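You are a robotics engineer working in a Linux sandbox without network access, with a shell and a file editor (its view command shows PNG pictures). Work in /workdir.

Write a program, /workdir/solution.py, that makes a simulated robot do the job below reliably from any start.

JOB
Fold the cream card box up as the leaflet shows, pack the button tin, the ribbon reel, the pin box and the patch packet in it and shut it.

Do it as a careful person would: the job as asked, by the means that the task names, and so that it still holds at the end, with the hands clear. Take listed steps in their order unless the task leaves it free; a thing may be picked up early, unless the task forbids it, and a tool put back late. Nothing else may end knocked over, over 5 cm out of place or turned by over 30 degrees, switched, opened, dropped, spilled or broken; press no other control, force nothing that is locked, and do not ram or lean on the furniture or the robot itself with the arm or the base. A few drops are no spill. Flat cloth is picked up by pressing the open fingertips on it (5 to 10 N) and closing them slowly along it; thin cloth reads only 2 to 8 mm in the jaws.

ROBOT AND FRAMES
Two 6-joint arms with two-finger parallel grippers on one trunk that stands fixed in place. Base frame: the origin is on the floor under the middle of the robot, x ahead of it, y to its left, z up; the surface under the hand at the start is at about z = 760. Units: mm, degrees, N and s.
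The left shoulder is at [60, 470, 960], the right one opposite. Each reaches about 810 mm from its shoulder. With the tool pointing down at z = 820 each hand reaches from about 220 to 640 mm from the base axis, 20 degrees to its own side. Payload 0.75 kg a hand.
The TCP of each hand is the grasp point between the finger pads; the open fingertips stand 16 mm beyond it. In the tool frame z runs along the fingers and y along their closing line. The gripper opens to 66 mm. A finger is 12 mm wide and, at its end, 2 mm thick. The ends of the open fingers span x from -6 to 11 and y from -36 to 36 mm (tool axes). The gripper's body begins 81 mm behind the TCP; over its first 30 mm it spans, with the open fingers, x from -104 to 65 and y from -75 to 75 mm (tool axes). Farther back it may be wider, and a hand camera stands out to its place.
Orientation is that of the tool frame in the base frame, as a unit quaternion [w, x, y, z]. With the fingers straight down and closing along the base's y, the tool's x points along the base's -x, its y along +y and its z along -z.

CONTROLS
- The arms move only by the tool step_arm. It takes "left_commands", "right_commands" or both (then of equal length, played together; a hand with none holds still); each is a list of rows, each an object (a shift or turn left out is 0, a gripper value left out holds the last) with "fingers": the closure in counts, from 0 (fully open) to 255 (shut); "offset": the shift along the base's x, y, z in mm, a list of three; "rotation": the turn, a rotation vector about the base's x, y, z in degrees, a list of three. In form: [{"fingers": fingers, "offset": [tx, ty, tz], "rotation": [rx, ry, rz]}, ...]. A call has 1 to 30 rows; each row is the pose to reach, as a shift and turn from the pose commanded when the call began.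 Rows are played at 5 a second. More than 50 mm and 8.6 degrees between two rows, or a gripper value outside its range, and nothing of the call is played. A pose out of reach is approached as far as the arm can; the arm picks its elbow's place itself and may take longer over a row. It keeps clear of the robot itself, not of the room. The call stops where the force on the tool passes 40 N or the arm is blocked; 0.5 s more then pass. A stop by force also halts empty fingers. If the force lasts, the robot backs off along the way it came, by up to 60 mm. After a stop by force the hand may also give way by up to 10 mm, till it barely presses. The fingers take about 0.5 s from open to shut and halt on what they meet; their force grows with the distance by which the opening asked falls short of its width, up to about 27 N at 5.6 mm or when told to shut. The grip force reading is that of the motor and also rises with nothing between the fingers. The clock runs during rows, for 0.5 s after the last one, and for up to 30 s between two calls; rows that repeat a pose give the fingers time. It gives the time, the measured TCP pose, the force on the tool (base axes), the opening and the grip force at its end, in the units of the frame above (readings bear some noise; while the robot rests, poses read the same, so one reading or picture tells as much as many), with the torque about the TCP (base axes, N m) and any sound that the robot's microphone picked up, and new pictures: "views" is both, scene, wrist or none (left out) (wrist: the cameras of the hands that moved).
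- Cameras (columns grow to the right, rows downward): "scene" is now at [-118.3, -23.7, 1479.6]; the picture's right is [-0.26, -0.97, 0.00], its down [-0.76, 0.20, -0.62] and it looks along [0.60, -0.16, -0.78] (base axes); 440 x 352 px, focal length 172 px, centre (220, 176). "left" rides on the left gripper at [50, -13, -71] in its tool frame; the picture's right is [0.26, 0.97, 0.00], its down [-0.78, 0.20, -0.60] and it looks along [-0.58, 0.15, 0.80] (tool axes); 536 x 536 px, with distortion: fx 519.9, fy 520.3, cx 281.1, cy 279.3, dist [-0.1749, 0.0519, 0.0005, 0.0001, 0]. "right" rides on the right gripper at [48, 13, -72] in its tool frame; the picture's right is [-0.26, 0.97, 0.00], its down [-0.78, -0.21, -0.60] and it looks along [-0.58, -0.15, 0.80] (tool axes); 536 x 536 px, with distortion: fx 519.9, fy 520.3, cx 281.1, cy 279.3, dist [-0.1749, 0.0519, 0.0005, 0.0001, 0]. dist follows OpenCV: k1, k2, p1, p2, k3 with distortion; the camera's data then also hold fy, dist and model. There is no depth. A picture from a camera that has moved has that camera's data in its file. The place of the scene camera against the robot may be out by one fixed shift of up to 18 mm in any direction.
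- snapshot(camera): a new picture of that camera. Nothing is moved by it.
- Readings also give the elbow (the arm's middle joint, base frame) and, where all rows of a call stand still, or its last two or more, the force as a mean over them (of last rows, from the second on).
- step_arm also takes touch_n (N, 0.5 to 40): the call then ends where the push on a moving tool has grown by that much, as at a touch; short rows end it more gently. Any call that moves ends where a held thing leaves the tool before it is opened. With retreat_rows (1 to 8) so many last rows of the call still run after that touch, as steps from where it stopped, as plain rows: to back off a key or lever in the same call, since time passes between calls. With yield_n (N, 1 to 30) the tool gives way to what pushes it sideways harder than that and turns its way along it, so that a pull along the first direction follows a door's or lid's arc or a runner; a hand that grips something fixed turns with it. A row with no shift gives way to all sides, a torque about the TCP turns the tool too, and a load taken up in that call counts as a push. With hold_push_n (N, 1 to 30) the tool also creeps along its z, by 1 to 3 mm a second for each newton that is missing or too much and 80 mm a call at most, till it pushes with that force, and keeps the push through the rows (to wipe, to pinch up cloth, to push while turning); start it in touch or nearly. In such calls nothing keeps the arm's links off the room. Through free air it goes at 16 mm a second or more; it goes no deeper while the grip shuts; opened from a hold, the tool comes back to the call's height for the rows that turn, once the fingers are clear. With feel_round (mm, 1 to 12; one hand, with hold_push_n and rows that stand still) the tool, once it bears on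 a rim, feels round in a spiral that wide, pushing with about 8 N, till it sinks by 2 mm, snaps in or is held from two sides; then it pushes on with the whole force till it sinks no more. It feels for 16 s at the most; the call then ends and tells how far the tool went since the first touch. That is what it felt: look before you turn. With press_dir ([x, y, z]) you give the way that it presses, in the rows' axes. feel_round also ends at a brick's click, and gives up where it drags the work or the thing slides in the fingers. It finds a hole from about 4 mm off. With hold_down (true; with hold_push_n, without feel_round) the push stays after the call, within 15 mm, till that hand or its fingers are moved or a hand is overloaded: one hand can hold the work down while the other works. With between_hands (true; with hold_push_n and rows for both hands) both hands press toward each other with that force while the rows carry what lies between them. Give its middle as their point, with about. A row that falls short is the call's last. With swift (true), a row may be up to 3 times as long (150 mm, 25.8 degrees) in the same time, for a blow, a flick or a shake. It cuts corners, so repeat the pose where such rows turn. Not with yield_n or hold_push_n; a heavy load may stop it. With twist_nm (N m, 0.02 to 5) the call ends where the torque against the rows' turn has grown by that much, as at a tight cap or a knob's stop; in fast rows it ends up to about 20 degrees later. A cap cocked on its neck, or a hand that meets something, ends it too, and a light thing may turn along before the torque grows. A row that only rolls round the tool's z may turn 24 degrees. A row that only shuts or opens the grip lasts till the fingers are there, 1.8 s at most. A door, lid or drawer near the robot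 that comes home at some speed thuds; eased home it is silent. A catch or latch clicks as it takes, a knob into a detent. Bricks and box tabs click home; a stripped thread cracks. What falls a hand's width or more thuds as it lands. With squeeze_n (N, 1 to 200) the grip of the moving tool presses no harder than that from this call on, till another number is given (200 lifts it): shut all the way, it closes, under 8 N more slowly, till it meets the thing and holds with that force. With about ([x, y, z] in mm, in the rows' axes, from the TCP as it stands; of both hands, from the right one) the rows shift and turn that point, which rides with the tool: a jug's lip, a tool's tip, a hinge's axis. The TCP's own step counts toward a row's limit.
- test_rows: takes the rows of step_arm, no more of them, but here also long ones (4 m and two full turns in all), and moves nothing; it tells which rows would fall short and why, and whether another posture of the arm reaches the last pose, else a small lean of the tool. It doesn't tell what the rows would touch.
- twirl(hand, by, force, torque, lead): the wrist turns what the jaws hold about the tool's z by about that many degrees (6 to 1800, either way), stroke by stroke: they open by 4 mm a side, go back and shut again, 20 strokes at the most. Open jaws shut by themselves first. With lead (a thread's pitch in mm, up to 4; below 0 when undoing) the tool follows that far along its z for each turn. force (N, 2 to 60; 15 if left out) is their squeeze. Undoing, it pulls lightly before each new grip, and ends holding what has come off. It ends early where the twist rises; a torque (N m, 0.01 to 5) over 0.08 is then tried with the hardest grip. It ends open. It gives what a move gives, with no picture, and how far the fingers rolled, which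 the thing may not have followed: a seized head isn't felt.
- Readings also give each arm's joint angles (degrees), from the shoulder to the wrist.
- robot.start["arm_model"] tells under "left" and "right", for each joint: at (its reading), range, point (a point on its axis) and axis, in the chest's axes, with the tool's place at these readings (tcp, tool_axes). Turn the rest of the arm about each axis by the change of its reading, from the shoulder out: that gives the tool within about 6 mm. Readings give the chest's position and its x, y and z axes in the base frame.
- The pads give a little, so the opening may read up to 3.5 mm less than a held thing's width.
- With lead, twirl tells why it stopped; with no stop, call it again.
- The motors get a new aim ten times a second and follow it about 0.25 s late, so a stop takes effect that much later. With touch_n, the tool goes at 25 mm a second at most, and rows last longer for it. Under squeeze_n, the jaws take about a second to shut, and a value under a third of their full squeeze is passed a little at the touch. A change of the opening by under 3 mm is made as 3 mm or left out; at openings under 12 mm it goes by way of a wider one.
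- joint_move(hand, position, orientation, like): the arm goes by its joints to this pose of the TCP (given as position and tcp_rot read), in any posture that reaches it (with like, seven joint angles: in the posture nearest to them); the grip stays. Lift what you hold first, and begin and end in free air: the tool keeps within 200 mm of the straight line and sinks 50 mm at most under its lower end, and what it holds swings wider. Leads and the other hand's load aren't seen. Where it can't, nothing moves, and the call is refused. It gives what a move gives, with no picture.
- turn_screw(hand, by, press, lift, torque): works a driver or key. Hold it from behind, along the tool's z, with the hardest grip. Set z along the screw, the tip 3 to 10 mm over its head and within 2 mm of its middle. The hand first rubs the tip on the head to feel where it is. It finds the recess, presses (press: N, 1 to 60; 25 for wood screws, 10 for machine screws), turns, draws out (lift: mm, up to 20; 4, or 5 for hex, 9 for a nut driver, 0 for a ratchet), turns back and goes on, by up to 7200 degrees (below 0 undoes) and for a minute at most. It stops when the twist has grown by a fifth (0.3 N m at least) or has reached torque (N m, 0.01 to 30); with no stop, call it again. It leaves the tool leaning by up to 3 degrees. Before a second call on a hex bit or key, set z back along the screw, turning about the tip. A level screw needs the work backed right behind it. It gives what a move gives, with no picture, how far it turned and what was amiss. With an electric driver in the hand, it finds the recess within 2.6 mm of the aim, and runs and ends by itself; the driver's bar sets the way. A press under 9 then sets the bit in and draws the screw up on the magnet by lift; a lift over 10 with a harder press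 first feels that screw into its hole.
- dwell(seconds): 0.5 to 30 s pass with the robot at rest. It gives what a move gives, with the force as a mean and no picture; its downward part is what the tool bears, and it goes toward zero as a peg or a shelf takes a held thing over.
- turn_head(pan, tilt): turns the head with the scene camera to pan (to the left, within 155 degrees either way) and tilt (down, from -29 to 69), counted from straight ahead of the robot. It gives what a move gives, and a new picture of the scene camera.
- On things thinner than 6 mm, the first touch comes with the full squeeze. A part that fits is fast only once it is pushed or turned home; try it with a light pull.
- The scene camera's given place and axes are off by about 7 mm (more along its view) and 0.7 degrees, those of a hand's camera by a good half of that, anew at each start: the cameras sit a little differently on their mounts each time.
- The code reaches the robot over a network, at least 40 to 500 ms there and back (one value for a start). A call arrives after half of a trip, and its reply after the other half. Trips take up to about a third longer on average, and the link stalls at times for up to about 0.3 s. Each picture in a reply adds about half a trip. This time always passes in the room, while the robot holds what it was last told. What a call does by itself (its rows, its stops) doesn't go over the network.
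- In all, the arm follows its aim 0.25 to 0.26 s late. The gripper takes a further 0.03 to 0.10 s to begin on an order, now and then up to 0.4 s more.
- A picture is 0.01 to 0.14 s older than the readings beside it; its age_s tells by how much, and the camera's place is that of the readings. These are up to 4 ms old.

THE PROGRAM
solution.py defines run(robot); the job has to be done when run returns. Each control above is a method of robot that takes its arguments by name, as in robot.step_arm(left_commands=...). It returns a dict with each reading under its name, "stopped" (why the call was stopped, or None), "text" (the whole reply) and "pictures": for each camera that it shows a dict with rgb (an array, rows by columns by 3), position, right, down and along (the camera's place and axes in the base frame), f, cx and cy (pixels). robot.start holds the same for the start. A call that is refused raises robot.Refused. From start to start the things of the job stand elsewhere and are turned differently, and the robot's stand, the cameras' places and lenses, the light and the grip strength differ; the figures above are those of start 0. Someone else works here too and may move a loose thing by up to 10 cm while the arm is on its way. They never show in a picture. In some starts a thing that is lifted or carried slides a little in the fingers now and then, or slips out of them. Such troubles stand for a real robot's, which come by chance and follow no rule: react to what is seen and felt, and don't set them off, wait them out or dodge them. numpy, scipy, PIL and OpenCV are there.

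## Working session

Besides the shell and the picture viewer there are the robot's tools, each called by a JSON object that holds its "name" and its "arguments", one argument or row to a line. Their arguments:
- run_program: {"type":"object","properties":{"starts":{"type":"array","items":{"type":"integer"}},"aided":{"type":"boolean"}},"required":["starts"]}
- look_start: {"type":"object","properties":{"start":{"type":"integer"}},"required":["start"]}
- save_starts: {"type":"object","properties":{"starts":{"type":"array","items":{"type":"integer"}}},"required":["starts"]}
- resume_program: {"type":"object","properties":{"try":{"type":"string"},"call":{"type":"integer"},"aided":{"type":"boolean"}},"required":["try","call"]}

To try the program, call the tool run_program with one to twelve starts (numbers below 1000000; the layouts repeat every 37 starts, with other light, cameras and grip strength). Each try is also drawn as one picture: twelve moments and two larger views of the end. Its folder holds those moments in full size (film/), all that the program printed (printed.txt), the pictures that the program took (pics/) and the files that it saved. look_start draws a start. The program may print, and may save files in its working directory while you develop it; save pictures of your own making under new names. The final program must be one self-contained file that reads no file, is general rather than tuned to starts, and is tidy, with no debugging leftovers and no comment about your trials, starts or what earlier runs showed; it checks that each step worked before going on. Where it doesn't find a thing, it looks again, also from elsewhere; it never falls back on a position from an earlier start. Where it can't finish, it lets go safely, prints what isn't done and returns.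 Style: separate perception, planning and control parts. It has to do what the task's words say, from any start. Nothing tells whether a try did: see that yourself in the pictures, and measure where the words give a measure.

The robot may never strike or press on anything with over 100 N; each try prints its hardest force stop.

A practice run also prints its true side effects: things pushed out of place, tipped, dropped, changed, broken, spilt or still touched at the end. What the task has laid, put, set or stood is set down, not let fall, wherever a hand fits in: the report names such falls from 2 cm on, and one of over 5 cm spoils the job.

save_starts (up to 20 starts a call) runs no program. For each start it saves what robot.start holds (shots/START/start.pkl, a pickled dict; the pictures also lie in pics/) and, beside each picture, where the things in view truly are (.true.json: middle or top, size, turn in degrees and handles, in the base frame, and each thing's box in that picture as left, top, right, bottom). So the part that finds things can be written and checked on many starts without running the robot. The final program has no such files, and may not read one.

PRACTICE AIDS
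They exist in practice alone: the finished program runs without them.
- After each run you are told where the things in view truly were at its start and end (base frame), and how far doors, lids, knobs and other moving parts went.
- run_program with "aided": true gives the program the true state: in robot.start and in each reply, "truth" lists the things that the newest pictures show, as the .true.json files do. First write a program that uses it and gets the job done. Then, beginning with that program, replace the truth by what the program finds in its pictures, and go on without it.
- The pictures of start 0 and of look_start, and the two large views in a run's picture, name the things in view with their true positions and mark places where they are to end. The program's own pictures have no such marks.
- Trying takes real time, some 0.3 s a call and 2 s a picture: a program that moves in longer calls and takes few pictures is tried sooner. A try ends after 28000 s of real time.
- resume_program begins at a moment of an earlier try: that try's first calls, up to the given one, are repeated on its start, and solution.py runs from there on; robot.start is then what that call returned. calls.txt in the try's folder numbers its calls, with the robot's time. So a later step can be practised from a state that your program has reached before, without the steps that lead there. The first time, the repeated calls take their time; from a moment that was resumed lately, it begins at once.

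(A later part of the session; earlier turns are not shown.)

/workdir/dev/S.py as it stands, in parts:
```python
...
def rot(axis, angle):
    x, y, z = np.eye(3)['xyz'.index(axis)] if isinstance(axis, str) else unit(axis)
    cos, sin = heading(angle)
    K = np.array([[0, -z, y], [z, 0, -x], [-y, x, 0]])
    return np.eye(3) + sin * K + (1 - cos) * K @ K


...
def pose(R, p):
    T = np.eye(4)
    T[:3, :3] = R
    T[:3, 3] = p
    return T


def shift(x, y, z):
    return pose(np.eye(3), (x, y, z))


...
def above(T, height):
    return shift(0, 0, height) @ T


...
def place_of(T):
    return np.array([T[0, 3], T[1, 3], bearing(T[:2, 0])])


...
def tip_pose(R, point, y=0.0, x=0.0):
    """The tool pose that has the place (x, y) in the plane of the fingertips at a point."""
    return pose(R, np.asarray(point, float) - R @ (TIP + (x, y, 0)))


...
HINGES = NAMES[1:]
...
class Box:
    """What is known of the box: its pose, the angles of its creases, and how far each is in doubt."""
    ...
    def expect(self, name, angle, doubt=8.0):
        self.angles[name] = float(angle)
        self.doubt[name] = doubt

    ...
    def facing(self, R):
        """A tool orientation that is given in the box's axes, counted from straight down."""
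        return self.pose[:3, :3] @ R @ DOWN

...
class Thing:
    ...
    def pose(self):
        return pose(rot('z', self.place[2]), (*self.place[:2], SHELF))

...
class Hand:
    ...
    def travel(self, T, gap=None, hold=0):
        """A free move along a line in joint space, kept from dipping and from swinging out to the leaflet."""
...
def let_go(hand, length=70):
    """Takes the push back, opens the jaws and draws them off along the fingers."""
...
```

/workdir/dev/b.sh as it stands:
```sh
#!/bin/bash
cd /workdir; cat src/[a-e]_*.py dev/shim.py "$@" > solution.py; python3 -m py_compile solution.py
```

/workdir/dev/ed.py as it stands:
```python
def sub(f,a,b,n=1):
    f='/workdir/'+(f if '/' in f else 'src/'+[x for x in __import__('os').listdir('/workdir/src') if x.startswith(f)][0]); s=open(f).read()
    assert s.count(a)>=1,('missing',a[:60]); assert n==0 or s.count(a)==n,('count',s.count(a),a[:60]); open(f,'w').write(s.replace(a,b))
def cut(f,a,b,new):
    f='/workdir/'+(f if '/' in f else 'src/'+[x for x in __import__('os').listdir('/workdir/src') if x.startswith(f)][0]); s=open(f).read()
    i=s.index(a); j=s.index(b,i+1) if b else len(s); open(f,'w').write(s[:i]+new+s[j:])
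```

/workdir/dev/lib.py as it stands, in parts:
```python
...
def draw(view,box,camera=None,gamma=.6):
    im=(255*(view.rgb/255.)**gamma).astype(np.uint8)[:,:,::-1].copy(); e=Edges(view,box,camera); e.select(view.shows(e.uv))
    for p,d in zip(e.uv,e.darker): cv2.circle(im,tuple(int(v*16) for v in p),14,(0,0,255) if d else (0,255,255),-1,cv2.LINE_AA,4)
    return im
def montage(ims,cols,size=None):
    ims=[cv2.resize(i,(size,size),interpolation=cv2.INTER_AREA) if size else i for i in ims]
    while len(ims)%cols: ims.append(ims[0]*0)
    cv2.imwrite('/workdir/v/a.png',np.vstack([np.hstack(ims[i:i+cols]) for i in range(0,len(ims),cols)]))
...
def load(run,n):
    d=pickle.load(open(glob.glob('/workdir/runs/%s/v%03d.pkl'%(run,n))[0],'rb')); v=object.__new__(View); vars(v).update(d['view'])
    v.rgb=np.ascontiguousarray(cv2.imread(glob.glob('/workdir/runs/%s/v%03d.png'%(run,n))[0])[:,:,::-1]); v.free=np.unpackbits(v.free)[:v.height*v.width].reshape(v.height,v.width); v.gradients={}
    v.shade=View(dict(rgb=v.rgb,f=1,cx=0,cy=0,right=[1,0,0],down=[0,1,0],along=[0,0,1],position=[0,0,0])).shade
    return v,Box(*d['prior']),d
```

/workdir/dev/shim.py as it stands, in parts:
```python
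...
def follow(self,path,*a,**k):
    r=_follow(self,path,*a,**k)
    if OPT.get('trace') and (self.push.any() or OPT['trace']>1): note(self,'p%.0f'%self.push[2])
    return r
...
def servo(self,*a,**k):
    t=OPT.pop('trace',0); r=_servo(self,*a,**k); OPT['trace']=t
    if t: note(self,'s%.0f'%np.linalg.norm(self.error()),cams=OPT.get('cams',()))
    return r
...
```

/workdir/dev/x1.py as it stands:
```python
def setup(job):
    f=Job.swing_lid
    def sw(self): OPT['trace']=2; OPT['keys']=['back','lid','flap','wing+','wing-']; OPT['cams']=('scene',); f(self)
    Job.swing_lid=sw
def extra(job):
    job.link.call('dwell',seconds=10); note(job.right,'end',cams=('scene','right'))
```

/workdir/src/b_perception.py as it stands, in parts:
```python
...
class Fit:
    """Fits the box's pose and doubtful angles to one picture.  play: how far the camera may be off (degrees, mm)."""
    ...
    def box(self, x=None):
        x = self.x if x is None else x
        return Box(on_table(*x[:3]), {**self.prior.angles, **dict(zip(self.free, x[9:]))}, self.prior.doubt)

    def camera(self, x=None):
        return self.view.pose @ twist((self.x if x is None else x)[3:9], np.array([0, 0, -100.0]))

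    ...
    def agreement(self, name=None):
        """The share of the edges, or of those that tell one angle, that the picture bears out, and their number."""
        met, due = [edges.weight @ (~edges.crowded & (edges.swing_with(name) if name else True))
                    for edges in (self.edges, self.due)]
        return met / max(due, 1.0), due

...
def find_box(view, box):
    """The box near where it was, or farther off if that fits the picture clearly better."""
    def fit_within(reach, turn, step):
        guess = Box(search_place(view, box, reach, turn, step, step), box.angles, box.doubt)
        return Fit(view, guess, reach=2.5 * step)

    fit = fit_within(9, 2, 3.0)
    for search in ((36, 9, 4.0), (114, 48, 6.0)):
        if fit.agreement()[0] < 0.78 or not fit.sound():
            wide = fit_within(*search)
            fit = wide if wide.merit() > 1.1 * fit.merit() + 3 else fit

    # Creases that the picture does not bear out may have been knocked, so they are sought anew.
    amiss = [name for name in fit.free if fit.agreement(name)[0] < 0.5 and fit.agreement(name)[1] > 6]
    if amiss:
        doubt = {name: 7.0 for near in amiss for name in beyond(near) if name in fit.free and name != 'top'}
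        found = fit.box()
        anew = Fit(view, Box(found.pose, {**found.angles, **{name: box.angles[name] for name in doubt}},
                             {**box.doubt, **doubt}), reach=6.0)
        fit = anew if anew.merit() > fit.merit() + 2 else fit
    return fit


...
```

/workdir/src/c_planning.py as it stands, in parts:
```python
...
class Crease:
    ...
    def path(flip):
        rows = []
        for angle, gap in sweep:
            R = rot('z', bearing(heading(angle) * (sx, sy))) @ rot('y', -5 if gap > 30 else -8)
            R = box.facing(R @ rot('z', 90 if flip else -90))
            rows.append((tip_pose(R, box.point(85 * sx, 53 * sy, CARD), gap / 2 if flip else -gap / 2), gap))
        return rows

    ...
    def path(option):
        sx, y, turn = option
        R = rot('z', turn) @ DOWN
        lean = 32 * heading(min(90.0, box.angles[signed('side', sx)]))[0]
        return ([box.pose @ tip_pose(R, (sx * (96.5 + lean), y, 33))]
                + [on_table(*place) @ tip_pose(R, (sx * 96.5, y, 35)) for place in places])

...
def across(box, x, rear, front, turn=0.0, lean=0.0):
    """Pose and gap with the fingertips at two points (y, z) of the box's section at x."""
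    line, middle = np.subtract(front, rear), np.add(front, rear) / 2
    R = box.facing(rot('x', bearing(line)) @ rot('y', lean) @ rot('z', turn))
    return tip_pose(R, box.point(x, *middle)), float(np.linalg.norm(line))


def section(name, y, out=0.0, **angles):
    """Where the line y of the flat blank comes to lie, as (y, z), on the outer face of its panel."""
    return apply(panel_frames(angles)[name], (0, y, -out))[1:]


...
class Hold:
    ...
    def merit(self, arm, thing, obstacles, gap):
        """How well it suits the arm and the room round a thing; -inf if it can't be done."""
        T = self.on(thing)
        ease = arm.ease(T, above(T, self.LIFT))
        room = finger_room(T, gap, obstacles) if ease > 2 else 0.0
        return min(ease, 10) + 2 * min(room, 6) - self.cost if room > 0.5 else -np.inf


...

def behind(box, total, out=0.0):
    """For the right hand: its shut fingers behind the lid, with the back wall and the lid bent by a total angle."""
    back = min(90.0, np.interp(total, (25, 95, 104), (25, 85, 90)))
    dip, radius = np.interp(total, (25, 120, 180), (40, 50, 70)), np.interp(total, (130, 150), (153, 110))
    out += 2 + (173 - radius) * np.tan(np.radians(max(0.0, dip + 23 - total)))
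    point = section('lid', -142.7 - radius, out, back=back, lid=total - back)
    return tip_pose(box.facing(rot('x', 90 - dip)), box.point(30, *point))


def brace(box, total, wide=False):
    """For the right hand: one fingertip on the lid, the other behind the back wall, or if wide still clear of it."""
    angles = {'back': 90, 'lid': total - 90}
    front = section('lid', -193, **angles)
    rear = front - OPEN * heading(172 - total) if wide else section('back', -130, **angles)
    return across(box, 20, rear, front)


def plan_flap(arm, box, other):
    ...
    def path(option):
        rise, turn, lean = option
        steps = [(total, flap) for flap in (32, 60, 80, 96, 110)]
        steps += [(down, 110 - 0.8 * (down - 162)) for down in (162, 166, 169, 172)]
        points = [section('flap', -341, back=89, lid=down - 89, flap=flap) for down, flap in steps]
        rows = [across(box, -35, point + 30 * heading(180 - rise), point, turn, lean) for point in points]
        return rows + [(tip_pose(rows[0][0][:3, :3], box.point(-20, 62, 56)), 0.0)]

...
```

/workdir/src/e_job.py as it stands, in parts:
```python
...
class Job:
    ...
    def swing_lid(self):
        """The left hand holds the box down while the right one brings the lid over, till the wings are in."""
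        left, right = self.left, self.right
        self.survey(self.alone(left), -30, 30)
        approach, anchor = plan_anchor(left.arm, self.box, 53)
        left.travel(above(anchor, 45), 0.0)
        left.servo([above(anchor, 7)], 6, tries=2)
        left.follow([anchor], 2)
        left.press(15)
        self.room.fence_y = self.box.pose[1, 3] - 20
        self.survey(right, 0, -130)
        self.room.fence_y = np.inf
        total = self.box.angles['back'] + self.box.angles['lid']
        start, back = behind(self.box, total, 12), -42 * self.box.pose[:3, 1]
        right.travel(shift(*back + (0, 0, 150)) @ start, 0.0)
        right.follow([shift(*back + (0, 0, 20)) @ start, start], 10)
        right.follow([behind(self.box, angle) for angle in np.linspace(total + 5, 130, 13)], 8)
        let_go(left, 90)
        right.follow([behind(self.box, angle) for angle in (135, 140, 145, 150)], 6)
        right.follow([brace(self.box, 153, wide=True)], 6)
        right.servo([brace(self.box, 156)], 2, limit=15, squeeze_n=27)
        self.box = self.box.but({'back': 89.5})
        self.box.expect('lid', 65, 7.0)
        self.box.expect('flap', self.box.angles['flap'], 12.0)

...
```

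{"name": "resume_program", "arguments": {
  "try": "081_start9",
  "call": 955,
  "aided": true
}}

```text
start 9: the program ran to its end; ended at 1892 s after 79 calls; force stops 0; side effects: kit lid is still touched; picture: runs/082_start9/film.png
truly, at the start (base frame, mm): cream card box middle [495.0, -400.0, 761.0], turned 180.0 degrees; button tin middle [394.0, -34.0, 774.0], turned 101.0 degrees; cream card box inside top [495.0, -402.0, 763.0], turned 180.0 degrees; ribbon reel middle [462.0, 67.0, 774.0], turned 101.0 degrees; pin box middle [378.0, 50.0, 773.0], turned 101.0 degrees; patch packet middle [479.0, -18.0, 774.0], turned 101.0 degrees; wooden tray middle [428.0, 16.0, 766.0], turned 101.0 degrees; cream card box right side middle [373.0, -400.0, 761.0], turned to 0.0 degrees (shut 90.0, open 0.0); cream card box inner wall middle [495.0, -226.0, 761.0], turned to 0.0 degrees (shut 90.0, open 0.0); cream card box right back ear middle [373.0, -517.0, 761.0], turned to 0.0 degrees (shut 90.0, open 0.0); cream card box right front ear middle [373.0, -283.0, 761.0], turned to -0.0 degrees (shut 90.0, open 0.0); cream card box wall top middle [495.0, -254.0, 761.0], turned to 0.0 degrees (shut 90.0, open 0.0); cream card box back wall middle [495.0, -518.0, 761.0], turned to -0.0 degrees (shut 90.0, open 0.0); blue shorts middle [419.0, 291.0, 791.0], its own corners (two of the hem, then the upper outer ends) [[370.0, 307.0, 761.0], [412.0, 191.0, 761.0], [453.0, 240.0, 761.0], [450.0, 285.0, 761.0]], the middle of its top edge [512.0, 321.0, 765.0], 26% lying open; cream card box front wall middle [495.0, -283.0, 761.0], turned to -0.0 degrees (shut 90.0, open 0.0); cream card box right lid wing middle [383.0, -633.0, 761.0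], turned to 0.0 degrees (shut 90.0, open 0.0)
truly, at the end (base frame, mm): cream card box middle [415.0, -220.0, 761.0], turned 178.0 degrees; button tin middle [378.0, -262.0, 773.0], turned -177.0 degrees; cream card box inside top [415.0, -222.0, 763.0], turned 178.0 degrees; ribbon reel middle [442.0, -188.0, 773.0], turned 70.0 degrees; pin box middle [447.0, -261.0, 772.0], turned -92.0 degrees; patch packet middle [377.0, -192.0, 773.0], turned 178.0 degrees; cream card box lid flap middle [418.0, -119.0, 826.0], turned to -0.8 degrees (shut 90.0, open 0.0); cream card box wall top middle [418.0, -132.0, 813.0], turned to 87.3 degrees (shut 90.0, open 0.0); cream card box inner wall middle [418.0, -135.0, 788.0], turned to 91.8 degrees (shut 90.0, open 0.0); cream card box front wall middle [418.0, -128.0, 787.0], turned to 89.4 degrees (shut 90.0, open 0.0); cream card box lid middle [415.0, -227.0, 819.0], turned to 87.5 degrees (shut 90.0, open 0.0); cream card box right lid wing middle [324.0, -219.0, 799.0], turned to 93.0 degrees (shut 90.0, open 0.0); cream card box back wall middle [412.0, -312.0, 787.0], turned to 88.5 degrees (shut 90.0, open 0.0); cream card box right side middle [319.0, -217.0, 787.0], turned to 89.8 degrees (shut 90.0, open 0.0); cream card box left back ear middle [481.0, -310.0, 787.0], turned to 90.1 degrees (shut 90.0, open 0.0); cream card box left lid wing middle [506.0, -225.0, 799.0], turned to 94.1 degrees (shut 90.0, open 0.0)
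truly, parts that move: cream card box right side turns from 90 (shut) to 0 (open) degrees: 0 at the start, 0 to 89.9 on the way, 89.8 at the end; cream card box inner wall turns from 90 (shut) to 0 (open) degrees: 0 at the start, 0 to 91.8 on the way, 91.8 at the end; cream card box right back ear turns from 90 (shut) to 0 (open) degrees: 0 at the start, 0 to 167.5 on the way, 90.1 at the end; cream card box right front ear turns from 90 (shut) to 0 (open) degrees: -0 at the start, -0 to -0 on the way, -0 at the end; cream card box wall top turns from 90 (shut) to 0 (open) degrees: 0 at the start, 0 to 87.6 on the way, 87.3 at the end; cream card box back wall turns from 90 (shut) to 0 (open) degrees: -0 at the start, -0.2 to 90.5 on the way, 88.5 at the end; cream card box front wall turns from 90 (shut) to 0 (open) degrees: -0 at the start, -0 to 89.9 on the way, 89.4 at the end; cream card box right lid wing turns from 90 (shut) to 0 (open) degrees: 0 at the start, 0 to 94.5 on the way, 93 at the end
```

```bash
cd /workdir && tail -n +9 runs/082_start9/log.txt | cut -c1-140 
```

```text
   p-12 l [-95 36 51] [-95 36 51] F [-1 0 14] g0.0/19 [2 -8 -0] back=24 w-=94 lid=-1 flap=51 w+=96
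   p0 r [-55 -249 171] [-114 -221 170] F [2 1 0] g65.9/0 [2 -8 -0] back=24 w-=94 lid=-1 flap=51 w+=96
 t1767 r v97 [412 -217 -5] [-3 9 0] 0.61/359 flap=51(+7 0.0)
   p0 r [30 -337 192] [30 -337 192] F [-2 2 -1] g0.0/10 [4 -8 -0] back=24 w-=94 lid=-1 flap=51 w+=96
   p0 r [30 -294 42] [30 -294 42] F [0 -1 1] g0.0/10 [4 -8 -0] back=24 w-=94 lid=-1 flap=51 w+=96
   p0 r [32 1 172] [32 1 172] F [-2 -1 1] g0.0/10 [4 -8 -0] back=24 w-=94 lid=38 flap=51 w+=96
   p-0 l [-93 36 51] [-93 36 51] F [0 -2 4] g0.0/20 [4 -8 -0] back=24 w-=94 lid=38 flap=51 w+=96
   p0 l [-93 36 51] [-93 36 51] F [-1 1 4] g0.0/20 [4 -8 -0] back=24 w-=94 lid=38 flap=51 w+=96
   p0 l [-94 98 116] [-94 98 116] F [3 -5 -1] g0.0/20 [4 -5 -0] back=24 w-=94 lid=37 flap=51 w+=96
   p0 r [33 2 114] [33 2 114] F [1 0 2] g0.0/10 [4 -5 -0] back=90 w-=94 lid=56 flap=51 w+=96
   p0 r [23 -109 59] [23 -47 81] F [2 1 1] g65.8/0 [3 6 2] back=90 w-=94 lid=50 flap=51 w+=96
   s1 r [20 -94 39] [20 -46 75] F [1 -1 4] g60.2/1 [1 8 2] back=90 w-=94 lid=54 flap=51 w+=96
   p0 l [-209 189 172] [-155 226 172] F [2 -4 -1] g65.8/0 [-2 10 4] back=90 w-=94 lid=52 flap=50 w+=96
 t1816 l v99 [414 -213 -1] [4 -6 -0] 0.46/484 
   p0 l [-48 105 222] [-48 125 200] F [-2 4 -1] g30.6/0 [-4 5 0] back=90 w-=94 lid=53 flap=50 w+=96
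   s1 l [-34 53 177] [-34 74 154] F [-0 3 1] g30.6/0 [-4 5 0] back=90 w-=94 lid=54 flap=50 w+=96
   s3 l [-34 54 163] [-34 74 141] F [-1 2 2] g30.6/0 [-6 4 1] back=88 w-=94 lid=62 flap=56 w+=96
   s4 l [-37 45 160] [-36 65 137] F [2 -0 2] g30.7/0 [-6 3 1] back=85 w-=94 lid=67 flap=54 w+=96
   s5 l [-38 39 156] [-38 60 133] F [-0 1 1] g30.6/0 [-7 -3 3] back=86 w-=94 lid=69 flap=54 w+=95
   s2 l [-36 35 152] [-36 56 129] F [2 -3 1] g30.6/0 [-7 -3 3] back=86 w-=94 lid=69 flap=54 w+=95
   s2 l [-35 54 103] [-35 75 80] F [-2 4 2] g30.6/0 [-7 -3 2] back=90 w-=94 lid=81 flap=54 w+=95
   s6 l [-35 57 86] [-35 77 63] F [2 -5 2] g30.1/0 [-7 -2 2] back=90 w-=94 lid=86 flap=34 w+=95
   s1 l [-34 58 84] [-35 78 62] F [2 -3 5] g29.9/0 [-7 -2 2] back=90 w-=94 lid=87 flap=27 w+=95
   s6 l [-35 57 80] [-35 77 58] F [-1 -1 10] g29.4/0 [-7 -2 2] back=89 w-=94 lid=90 flap=5 w+=95
   p0 r [11 -95 40] [12 -44 59] F [-1 -1 0] g54.1/0 [-7 -2 2] back=89 w-=94 lid=90 flap=4 w+=95
   p-8 r [9 -96 36] [11 -45 54] F [1 -1 6] g54.2/0 [-7 -2 2] back=89 w-=94 lid=90 flap=3 w+=95
   p-12 r [9 -96 35] [11 -44 54] F [2 0 11] g54.7/2 [-7 -2 2] back=89 w-=94 lid=90 flap=3 w+=95
   p0 l [-48 81 98] [-48 101 76] F [9 -20 -8] g29.8/0 [-20 23 3] back=90 w-=94 lid=82 flap=20 w+=95
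   p0 l [-23 70 87] [-23 70 87] F [-11 22 0] g0.0/6 [1 4 0] back=87 w-=94 lid=91 flap=17 w+=95
   p0 l [-17 67 57] [-17 67 57] F [-7 16 9] g0.0/6 [5 -12 -1] back=87 w-=94 lid=92 flap=2 w+=94
   p-14 l [-17 67 55] [-17 67 55] F [-4 11 20] g0.0/5 [5 -12 -1] back=87 w-=94 lid=92 flap=-20 w+=94
   p-14 l [-17 67 55] [-17 67 55] F [-4 11 20] g0.0/5 [5 -12 -1] back=87 w-=94 lid=92 flap=-20 w+=94
   p-5 l [-17 67 54] [-17 67 54] F [0 1 4] g0.0/5 [5 -12 -1] back=88 w-=94 lid=92 flap=-20 w+=94
  STOP row 6 (left hand):  stopped in row 6 (left hand): the arm was blocked; the commanded pose is now the measured one
   p0 l [-22 73 63] [-22 73 63] F [0 -1 -0] g0.0/6 [1 -7 -1] back=89 w-=94 lid=88 flap=-1 w+=94
   p0 r [12 -104 37] [16 -53 56] F [-1 -1 2] g54.2/0 [1 -7 -1] back=89 w-=94 lid=87 flap=-1 w+=94
   p0 r [13 -104 38] [17 -53 56] F [-1 -1 -1] g54.1/0 [1 -7 -1] back=89 w-=94 lid=88 flap=-1 w+=94
   p0 r [15 -128 116] [18 -78 135] F [0 0 -2] g54.1/0 [1 -7 -1] back=89 w-=93 lid=88 flap=-1 w+=94
CK shut 1880.8 top=87 s-=90 front=89 be-=90 s+=90 be+=90 back=89 w-=93 lid=88 flap=-1 w+=94 fe+=90 inner=92 fe-=90
   end r [14 -130 118] [17 -80 136] F [2 1 -1] g54.1/0 [1 -7 -1] back=88 w-=93 lid=88 flap=-1 w+=94
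END 1891.5 top=87 s-=90 front=89 be-=90 s+=90 be+=90 back=88 w-=93 lid=88 flap=-1 w+=94 fe+=90 inner=92 fe-=90
```

```bash
cd /workdir/dev && python3 ev.py 082_start9 98 99 && cp ../v/a.png ../v/b.png && python3 - <<'EOF'
import cv2,numpy as np
a=cv2.imread('/workdir/v/b.png'); b=cv2.imread('/workdir/runs/082_start9/v099.png'); b=(255*(b/255.)**.7).astype(np.uint8)
cv2.imwrite('/workdir/v/a.png',np.hstack([a[:536,:1072],b]))
EOF
```

```text
082_start9 99 [ 4.3 -5.5 -0.2] 0.46/484  4.6s
0 of 1
```

View /workdir/v/a.png

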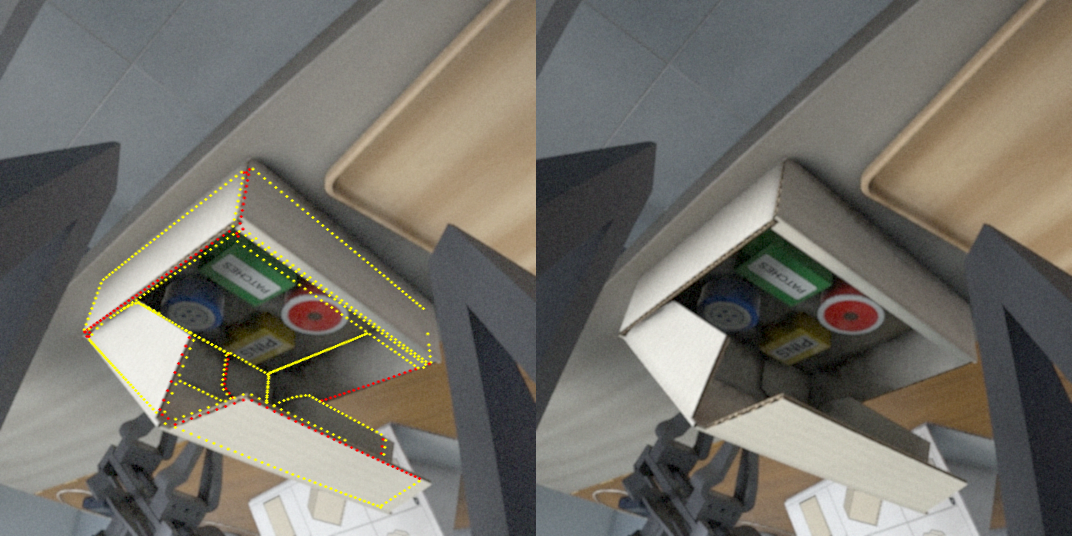

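```bash
cd /workdir/dev && cat > p1.py <<'EOF'
from ed import *
sub('b',"""    # Creases that the picture does not bear out""","""    # The edges of a wall run side by side, and one may have been taken for another.
    if fit.agreement()[0] < 0.6:
        found = fit.box().pose
        for x, y in ((0, 10), (0, -10), (8, 0), (-8, 0)):
            beside = Fit(view, Box(found @ shift(x, y, 0), box.angles, box.doubt), reach=5.0)
            fit = beside if beside.merit() > fit.merit() + 2 else fit

    # Creases that the picture does not bear out""")
EOF
python3 p1.py; python3 ev.py 082_start9 99; python3 ev.py 081_start9 85 98 97
```

```text
082_start9 99 [ 4.3 -5.5 -0.2] 0.46/484  7.4s
0 of 1
081_start9 85 [ 2.7 10.5 -0. ] 0.47/410  6.6s
081_start9 97 [-3.4  7.9  0.6] 0.63/364  3.5s
081_start9 98 [0.5 6.9 0.5] 0.64/384 back=24(+61 p89 0.63/136) lid=62(+7 p66 0.61/126) 6.2s
1 of 3
```

View /workdir/v/a.png

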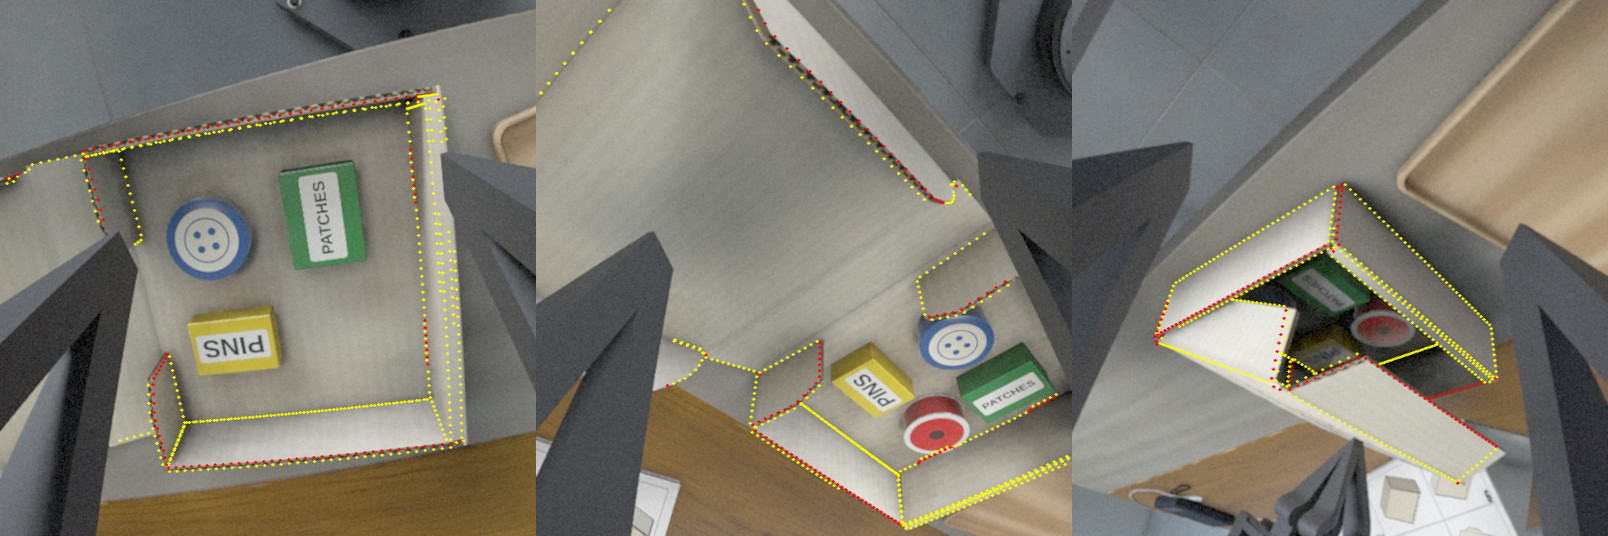

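```bash
cd /workdir/dev && cat > t12.py <<'EOF'
import sys; sys.path.insert(0,'/workdir/dev')
from lib import *
ims=[]
for run,n,off,ang in (('081_start9',85,(-6,9),{}),('082_start9',99,(-1,8),{'back':90,'lid':52,'flap':50}),('081_start9',98,(0,7),{'back':90,'lid':62,'flap':43})):
    v,b,d=load(run,n); T,A=d['true']
    print({k:(round(b.angles[k]),round(b.doubt.get(k,0))) for k in HINGES})
    g=Box(shift(*off,0)@T,{**b.angles,**ang},{**b.doubt,**dict.fromkeys(ang,3.)})
    for play in ((0.3,1.),(0.6,3.)):
        f=Fit(v,g,play,reach=4.); print(run,n,place_of(f.box().pose)-place_of(T),'%.2f/%.0f'%f.agreement(),f.x[3:9].round(1),{k:round(f.box().angles[k]) for k in ang})
    ims.append(draw(v,f.box(),f.camera()))
montage(ims,3)
EOF
python3 t12.py
```

```text
{'side+': (89, 0), 'side-': (91, 2), 'front ear+': (90, 0), 'front ear-': (90, 0), 'back ear+': (92, 2), 'back ear-': (91, 2), 'front': (90, 0), 'top': (84, 0), 'inner': (95, 0), 'back': (20, 2), 'lid': (2, 4), 'wing+': (96, 2), 'wing-': (94, 2), 'flap': (55, 5)}
081_start9 85 [-6.3 11.6  0.2] 0.58/406 [ 0.2  0.4  0.1 -0.1  0.2 -0.5] {}
081_start9 85 [-7.2 12.3  0.1] 0.56/407 [ 0.4  0.5  0.1 -0.1  0.3 -1. ] {}
{'side+': (89, 0), 'side-': (90, 2), 'front ear+': (90, 0), 'front ear-': (90, 0), 'back ear+': (92, 2), 'back ear-': (92, 2), 'front': (90, 0), 'top': (84, 0), 'inner': (95, 0), 'back': (90, 0), 'lid': (65, 7), 'wing+': (96, 2), 'wing-': (95, 2), 'flap': (59, 12)}
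082_start9 99 [-0.9 10.6  0.4] 0.43/500 [-0.   0.5  0.6  0.1 -0.5  0.4] {'back': 93, 'lid': 50, 'flap': 46}
082_start9 99 [-0.1 10.9  0.4] 0.50/491 [-0.   0.6  0.8  0.  -0.5  0.4] {'back': 92, 'lid': 51, 'flap': 46}
{'side+': (89, 0), 'side-': (91, 2), 'front ear+': (90, 0), 'front ear-': (90, 0), 'back ear+': (92, 2), 'back ear-': (93, 2), 'front': (90, 0), 'top': (84, 0), 'inner': (95, 0), 'back': (89, 3), 'lid': (66, 7), 'wing+': (95, 2), 'wing-': (94, 2), 'flap': (57, 3)}
081_start9 98 [-2.7 12.5  0.3] 0.39/416 [ 0.2  0.4  0.5  0.1 -1.1  0.9] {'back': 92, 'lid': 60, 'flap': 39}
081_start9 98 [ 1.2 10.1  0.3] 0.38/420 [-0.6  0.5  0.8  0.4 -4.3  3.5] {'back': 91, 'lid': 61, 'flap': 41}
```

View /workdir/v/a.png

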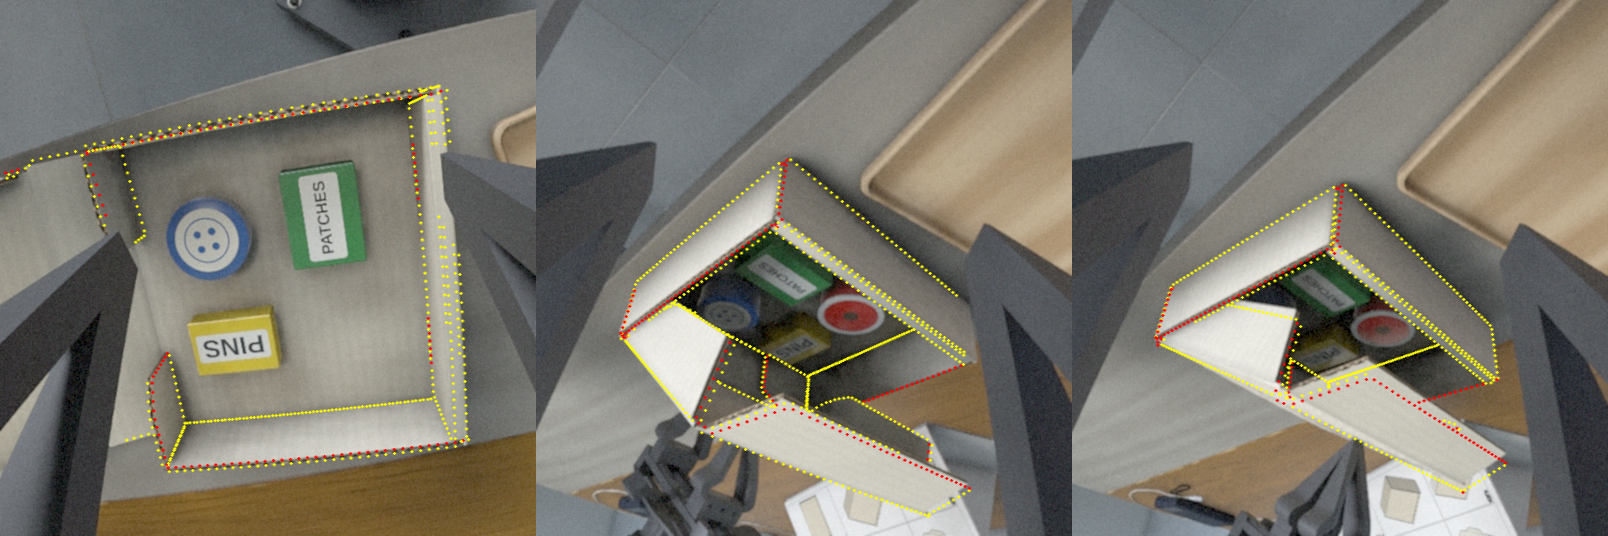

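```bash
cd /workdir/dev && cat > t12.py <<'EOF'
import sys; sys.path.insert(0,'/workdir/dev')
from lib import *
ims=[]
v,b,d=load('081_start9',98); T,A=d['true']; print({k:round(a) for k,a in A.items()},v.pose[:3,3],place_of(T))
for ang in ({'back':90,'lid':62,'flap':43},{'back':90,'lid':64,'flap':52},{'back':90,'lid':62,'flap':60}):
    g=Box(shift(0,8,0)@T,{**b.angles,**ang}); im=draw(v,g,v.pose); ims.append(cv2.resize(im[160:520,70:450],None,fx=1.4,fy=1.4))
cv2.imwrite('/workdir/v/a.png',np.hstack(ims))
EOF
python3 t12.py
```

```text
{'wing-': 94, 'flap': 43, 'lid': 62, 'back ear-': 92, 'wing+': 96, 'back': 24, 'back ear+': 91, 'side-': 90, 'top': 87, 'front ear+': 90, 'inner': 92, 'front': 89, 'side+': 90, 'front ear-': 90} [ 202.3   56.6 1008.5] [ 422. -224.   -7.]
```

View /workdir/v/a.png

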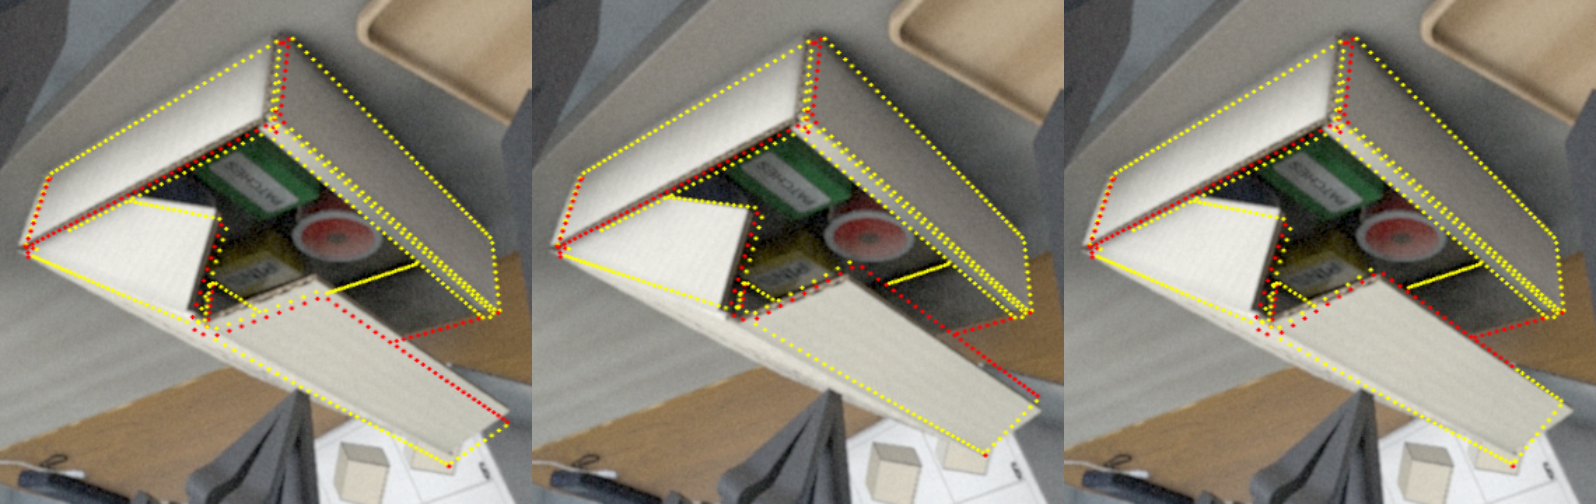

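```bash
cd /workdir/dev && cat > p1.py <<'EOF'
from ed import *
cut('c',"def behind(","def brace(",'''def behind(box, total, out=0.0):
    """Pose and gap with a fingertip behind the lid, where the back wall and the lid are bent by a total angle."""
    back = min(90.0, np.interp(total, (25, 95, 104), (25, 85, 90)))
    dip, radius = np.interp(total, (25, 120, 160), (40, 50, 66)), np.interp(total, (130, 158), (153, 110))
    out += (173 - radius) * np.tan(np.radians(max(0.0, dip + 23 - total))) + 2 * (total < 130)
    point = section('lid', -142.7 - radius, out, back=back, lid=total - back)
    return tip_pose(box.facing(rot('x', 90 - dip)), box.point(15, *point), 9.0), 18.0


''')
sub('c',"return across(box, 20, rear, front)","return across(box, 15, rear, front)")
sub('c',"section('flap', -341,","section('flap', -343,")
sub('e',"""        start, back = behind(self.box, total, 12), -42 * self.box.pose[:3, 1]
        right.travel(shift(*back + (0, 0, 150)) @ start, 0.0)""","""        (start, gap), back = behind(self.box, total, 12), -42 * self.box.pose[:3, 1]
        right.travel(shift(*back + (0, 0, 150)) @ start, gap)""")
sub('e',"""        let_go(left, 90)
        right.follow([behind(self.box, angle) for angle in (135, 140, 145, 150)], 6)
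        right.follow([brace(self.box, 153, wide=True)], 6)
        right.servo([brace(self.box, 156)], 2, limit=15, squeeze_n=27)""","""        left.follow([above(anchor, 10)], 2)
        let_go(left, 90)
        right.servo([behind(self.box, angle) for angle in (137, 144, 151, 158)], 6, tries=1)
        right.follow([brace(self.box, 158, wide=True)], 5, squeeze_n=27)
        right.servo([brace(self.box, 158)], 2, within=0.8, limit=15)""")
sub('e',"self.box.expect('lid', 65, 7.0)","self.box.expect('lid', 67, 5.5)")
EOF
python3 p1.py; cd ..; dev/b.sh dev/x1.py
```

```text
(no output)
```

{"name": "resume_program", "arguments": {
  "try": "081_start9",
  "call": 955,
  "aided": true
}}

```text
start 9: the program ran to its end; ended at 1899 s after 88 calls; force stops 0; side effects: kit lid is still touched; picture: runs/083_start9/film.png
truly, at the start (base frame, mm): cream card box middle [495.0, -400.0, 761.0], turned 180.0 degrees; button tin middle [394.0, -34.0, 774.0], turned 101.0 degrees; cream card box inside top [495.0, -402.0, 763.0], turned 180.0 degrees; ribbon reel middle [462.0, 67.0, 774.0], turned 101.0 degrees; pin box middle [378.0, 50.0, 773.0], turned 101.0 degrees; patch packet middle [479.0, -18.0, 774.0], turned 101.0 degrees; wooden tray middle [428.0, 16.0, 766.0], turned 101.0 degrees; cream card box right side middle [373.0, -400.0, 761.0], turned to 0.0 degrees (shut 90.0, open 0.0); cream card box inner wall middle [495.0, -226.0, 761.0], turned to 0.0 degrees (shut 90.0, open 0.0); cream card box right back ear middle [373.0, -517.0, 761.0], turned to 0.0 degrees (shut 90.0, open 0.0); cream card box right front ear middle [373.0, -283.0, 761.0], turned to -0.0 degrees (shut 90.0, open 0.0); cream card box wall top middle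 [495.0, -254.0, 761.0], turned to 0.0 degrees (shut 90.0, open 0.0); cream card box back wall middle [495.0, -518.0, 761.0], turned to -0.0 degrees (shut 90.0, open 0.0); blue shorts middle [419.0, 291.0, 791.0], its own corners (two of the hem, then the upper outer ends) [[370.0, 307.0, 761.0], [412.0, 191.0, 761.0], [453.0, 240.0, 761.0], [450.0, 285.0, 761.0]], the middle of its top edge [512.0, 321.0, 765.0], 26% lying open; cream card box front wall middle [495.0, -283.0, 761.0], turned to -0.0 degrees (shut 90.0, open 0.0); cream card box right lid wing middle [383.0, -633.0, 761.0], turned to 0.0 degrees (shut 90.0, open 0.0)
truly, at the end (base frame, mm): cream card box middle [407.0, -210.0, 761.0], turned -179.0 degrees; button tin middle [373.0, -251.0, 773.0], turned -175.0 degrees; cream card box inside top [407.0, -212.0, 763.0], turned -179.0 degrees; ribbon reel middle [435.0, -176.0, 773.0], turned 71.0 degrees; pin box middle [441.0, -248.0, 772.0], turned -90.0 degrees; patch packet middle [371.0, -181.0, 773.0], turned 180.0 degrees; cream card box lid flap middle [405.0, -114.0, 861.0], turned to 14.4 degrees (shut 90.0, open 0.0); cream card box wall top middle [405.0, -121.0, 813.0], turned to 87.3 degrees (shut 90.0, open 0.0); cream card box inner wall middle [405.0, -125.0, 788.0], turned to 91.8 degrees (shut 90.0, open 0.0); cream card box front wall middle [405.0, -118.0, 787.0], turned to 89.4 degrees (shut 90.0, open 0.0); cream card box lid middle [407.0, -218.0, 836.0], turned to 74.1 degrees (shut 90.0, open 0.0); cream card box right lid wing middle [316.0, -212.0, 818.0], turned to 94.0 degrees (shut 90.0, open 0.0); cream card box back wall middle [409.0, -302.0, 787.0], turned to 89.9 degrees (shut 90.0, open 0.0); cream card box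 left lid wing middle [497.0, -208.0, 818.0], turned to 95.1 degrees (shut 90.0, open 0.0); cream card box right side middle [310.0, -212.0, 787.0], turned to 89.8 degrees (shut 90.0, open 0.0); cream card box left side middle [503.0, -208.0, 787.0], turned to 89.5 degrees (shut 90.0, open 0.0)
truly, parts that move: cream card box right side turns from 90 (shut) to 0 (open) degrees: 0 at the start, 0 to 89.9 on the way, 89.8 at the end; cream card box inner wall turns from 90 (shut) to 0 (open) degrees: 0 at the start, 0 to 91.8 on the way, 91.8 at the end; cream card box right back ear turns from 90 (shut) to 0 (open) degrees: 0 at the start, 0 to 91.7 on the way, 90.1 at the end; cream card box right front ear turns from 90 (shut) to 0 (open) degrees: -0 at the start, -0 to 89.6 on the way, 89.6 at the end; cream card box wall top turns from 90 (shut) to 0 (open) degrees: 0 at the start, 0 to 87.4 on the way, 87.3 at the end; cream card box back wall turns from 90 (shut) to 0 (open) degrees: -0 at the start, -0 to 90.5 on the way, 89.9 at the end; cream card box front wall turns from 90 (shut) to 0 (open) degrees: -0 at the start, -0 to 89.8 on the way, 89.4 at the end; cream card box right lid wing turns from 90 (shut) to 0 (open) degrees: 0 at the start, 0 to 94.3 on the way, 94 at the end
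```

```bash
cd /workdir && tail -n +13 runs/083_start9/log.txt | cut -c1-140 | sed 's/ w[-+]=9.//g'
```

```text
   p0 r [16 -11 160] [16 3 171] F [-3 -2 0] g17.8/0 [4 -8 -0] back=24 flap=51 lid=39
   p0 l [-96 38 62] [-96 38 62] F [3 -4 -2] g0.0/20 [3 -6 -0] back=24 flap=51 lid=39
   p0 l [-96 38 62] [-96 38 62] F [3 -4 -2] g0.0/20 [3 -6 -0] back=24 flap=51 lid=39
   p0 l [-94 38 64] [-94 38 64] F [1 -1 -1] g0.0/19 [3 -6 -0] back=24 flap=51 lid=39
   p0 l [-94 98 127] [-94 98 127] F [3 -5 -1] g0.0/20 [4 -6 -0] back=90 flap=51 lid=39
   s2 r [17 -6 88] [17 10 95] F [-1 0 2] g17.6/0 [4 -6 -0] back=90 flap=51 lid=67
   p0 r [15 -111 59] [14 -47 74] F [2 1 1] g65.9/0 [4 -6 -0] back=89 flap=51 lid=66
   s2 r [14 -94 38] [14 -47 71] F [1 -2 2] g57.1/0 [3 -5 -0] back=90 flap=51 lid=67
   p0 l [-209 189 172] [-155 226 172] F [2 -5 -1] g65.8/0 [3 -4 -0] back=90 flap=51 lid=67
 t1822 l v100 [413 -212 -4] [-2 10 1] 0.65/338 
   p0 l [-48 146 161] [-48 125 184] F [-1 1 1] g30.4/0 [3 -10 -1] back=90 flap=51 lid=67
   s1 l [-35 94 115] [-35 74 137] F [-1 2 0] g30.4/0 [3 -10 -1] back=90 flap=51 lid=66
   s1 l [-34 90 103] [-34 70 126] F [-3 4 0] g30.4/0 [3 -10 -1] back=90 flap=60 lid=67
   s2 l [-33 84 96] [-33 64 119] F [-2 5 1] g30.6/1 [3 -12 -1] back=88 flap=69 lid=70
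   s2 l [-34 78 92] [-34 58 115] F [-1 6 0] g30.7/1 [3 -12 -1] back=88 flap=82 lid=71
   s1 l [-36 70 91] [-35 50 114] F [-4 8 2] g30.6/0 [-0 -13 2] back=86 flap=88 lid=74
   s4 l [-38 72 76] [-38 52 98] F [-2 3 2] g30.6/0 [-4 -14 4] back=86 flap=87 lid=78
   s3 l [-36 75 70] [-36 54 93] F [-2 4 7] g31.0/2 [-4 -14 4] back=86 flap=84 lid=80
   s12 l [-35 74 68] [-35 53 93] F [-4 8 18] g32.3/7 [-3 -15 4] back=86 flap=84 lid=80
   s21 l [-34 73 68] [-34 52 93] F [-7 10 18] g32.6/7 [-3 -16 4] back=86 flap=84 lid=80
   p0 r [18 -105 47] [18 -52 66] F [-9 -9 14] g56.6/0 [-2 -16 5] back=86 flap=84 lid=79
   p-8 r [19 -105 46] [18 -52 66] F [-8 -11 22] g56.6/0 [-2 -16 5] back=87 flap=84 lid=79
   p-2 r [19 -105 47] [18 -52 66] F [-8 -9 17] g56.6/0 [-2 -16 5] back=87 flap=84 lid=79
   p0 r [19 -105 47] [18 -52 66] F [-7 -10 16] g56.6/0 [-2 -16 5] back=87 flap=83 lid=79
   p0 r [19 -105 47] [18 -51 66] F [-8 -10 16] g56.6/0 [-2 -16 5] back=87 flap=83 lid=79
   p0 r [19 -105 47] [18 -51 66] F [-7 -9 15] g56.6/0 [-2 -16 5] back=87 flap=83 lid=79
   p0 l [-43 109 78] [-43 88 101] F [3 -3 -2] g30.4/0 [-2 -12 5] back=90 flap=54 lid=80
   p0 l [-20 64 98] [-20 64 98] F [-3 5 2] g0.0/4 [-2 -12 5] back=90 flap=54 lid=80
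   p0 l [-20 61 61] [-20 61 61] F [-3 6 7] g0.0/4 [-2 -12 5] back=90 flap=27 lid=88
   p-14 l [-20 61 56] [-20 61 56] F [1 -1 16] g0.0/5 [-2 -12 5] back=90 lid=89
   p-17 l [-20 61 56] [-20 61 56] F [2 -3 18] g0.0/5 [-2 -12 5] back=90 flap=-2 lid=89
   p-14 l [-20 61 56] [-20 61 56] F [2 -2 14] g0.0/5 [-2 -12 5] back=90 flap=-6 lid=89
   p-5 l [-21 63 57] [-21 63 57] F [2 -2 5] g0.0/5 [-3 -11 5] back=90 flap=3 lid=89
   p0 l [-24 69 95] [-24 69 95] F [12 -20 -14] g0.0/6 [-6 2 5] back=90 flap=14 lid=74
   p0 r [14 -87 47] [13 -36 66] F [-5 1 15] g55.0/3 [-6 2 5] back=90 flap=14 lid=74
  STOP row 1 (left hand):  stopped in row 1 (left hand): the arm was blocked; the commanded pose is now the measured one
   p0 r [14 -86 47] [13 -36 67] F [-0 -1 -1] g54.1/0 [-6 2 5] back=90 flap=14 lid=74
   p0 r [16 -114 127] [15 -64 147] F [-0 0 -2] g54.1/0 [-6 2 5] back=90 flap=14 lid=74
CK shut 1887.8 top=87 s-=90 fe-=90 inner=92 front=89 be-=90 s+=90 be+=90 back=90 flap=14 lid=74 fe+=90
   end r [15 -115 127] [14 -65 147] F [2 0 -0] g54.1/0 [-6 2 5] back=90 flap=14 lid=74
END 1898.4 top=87 s-=90 fe-=90 inner=92 front=89 be-=90 s+=90 be+=90 back=90 flap=14 lid=74 fe+=90
```

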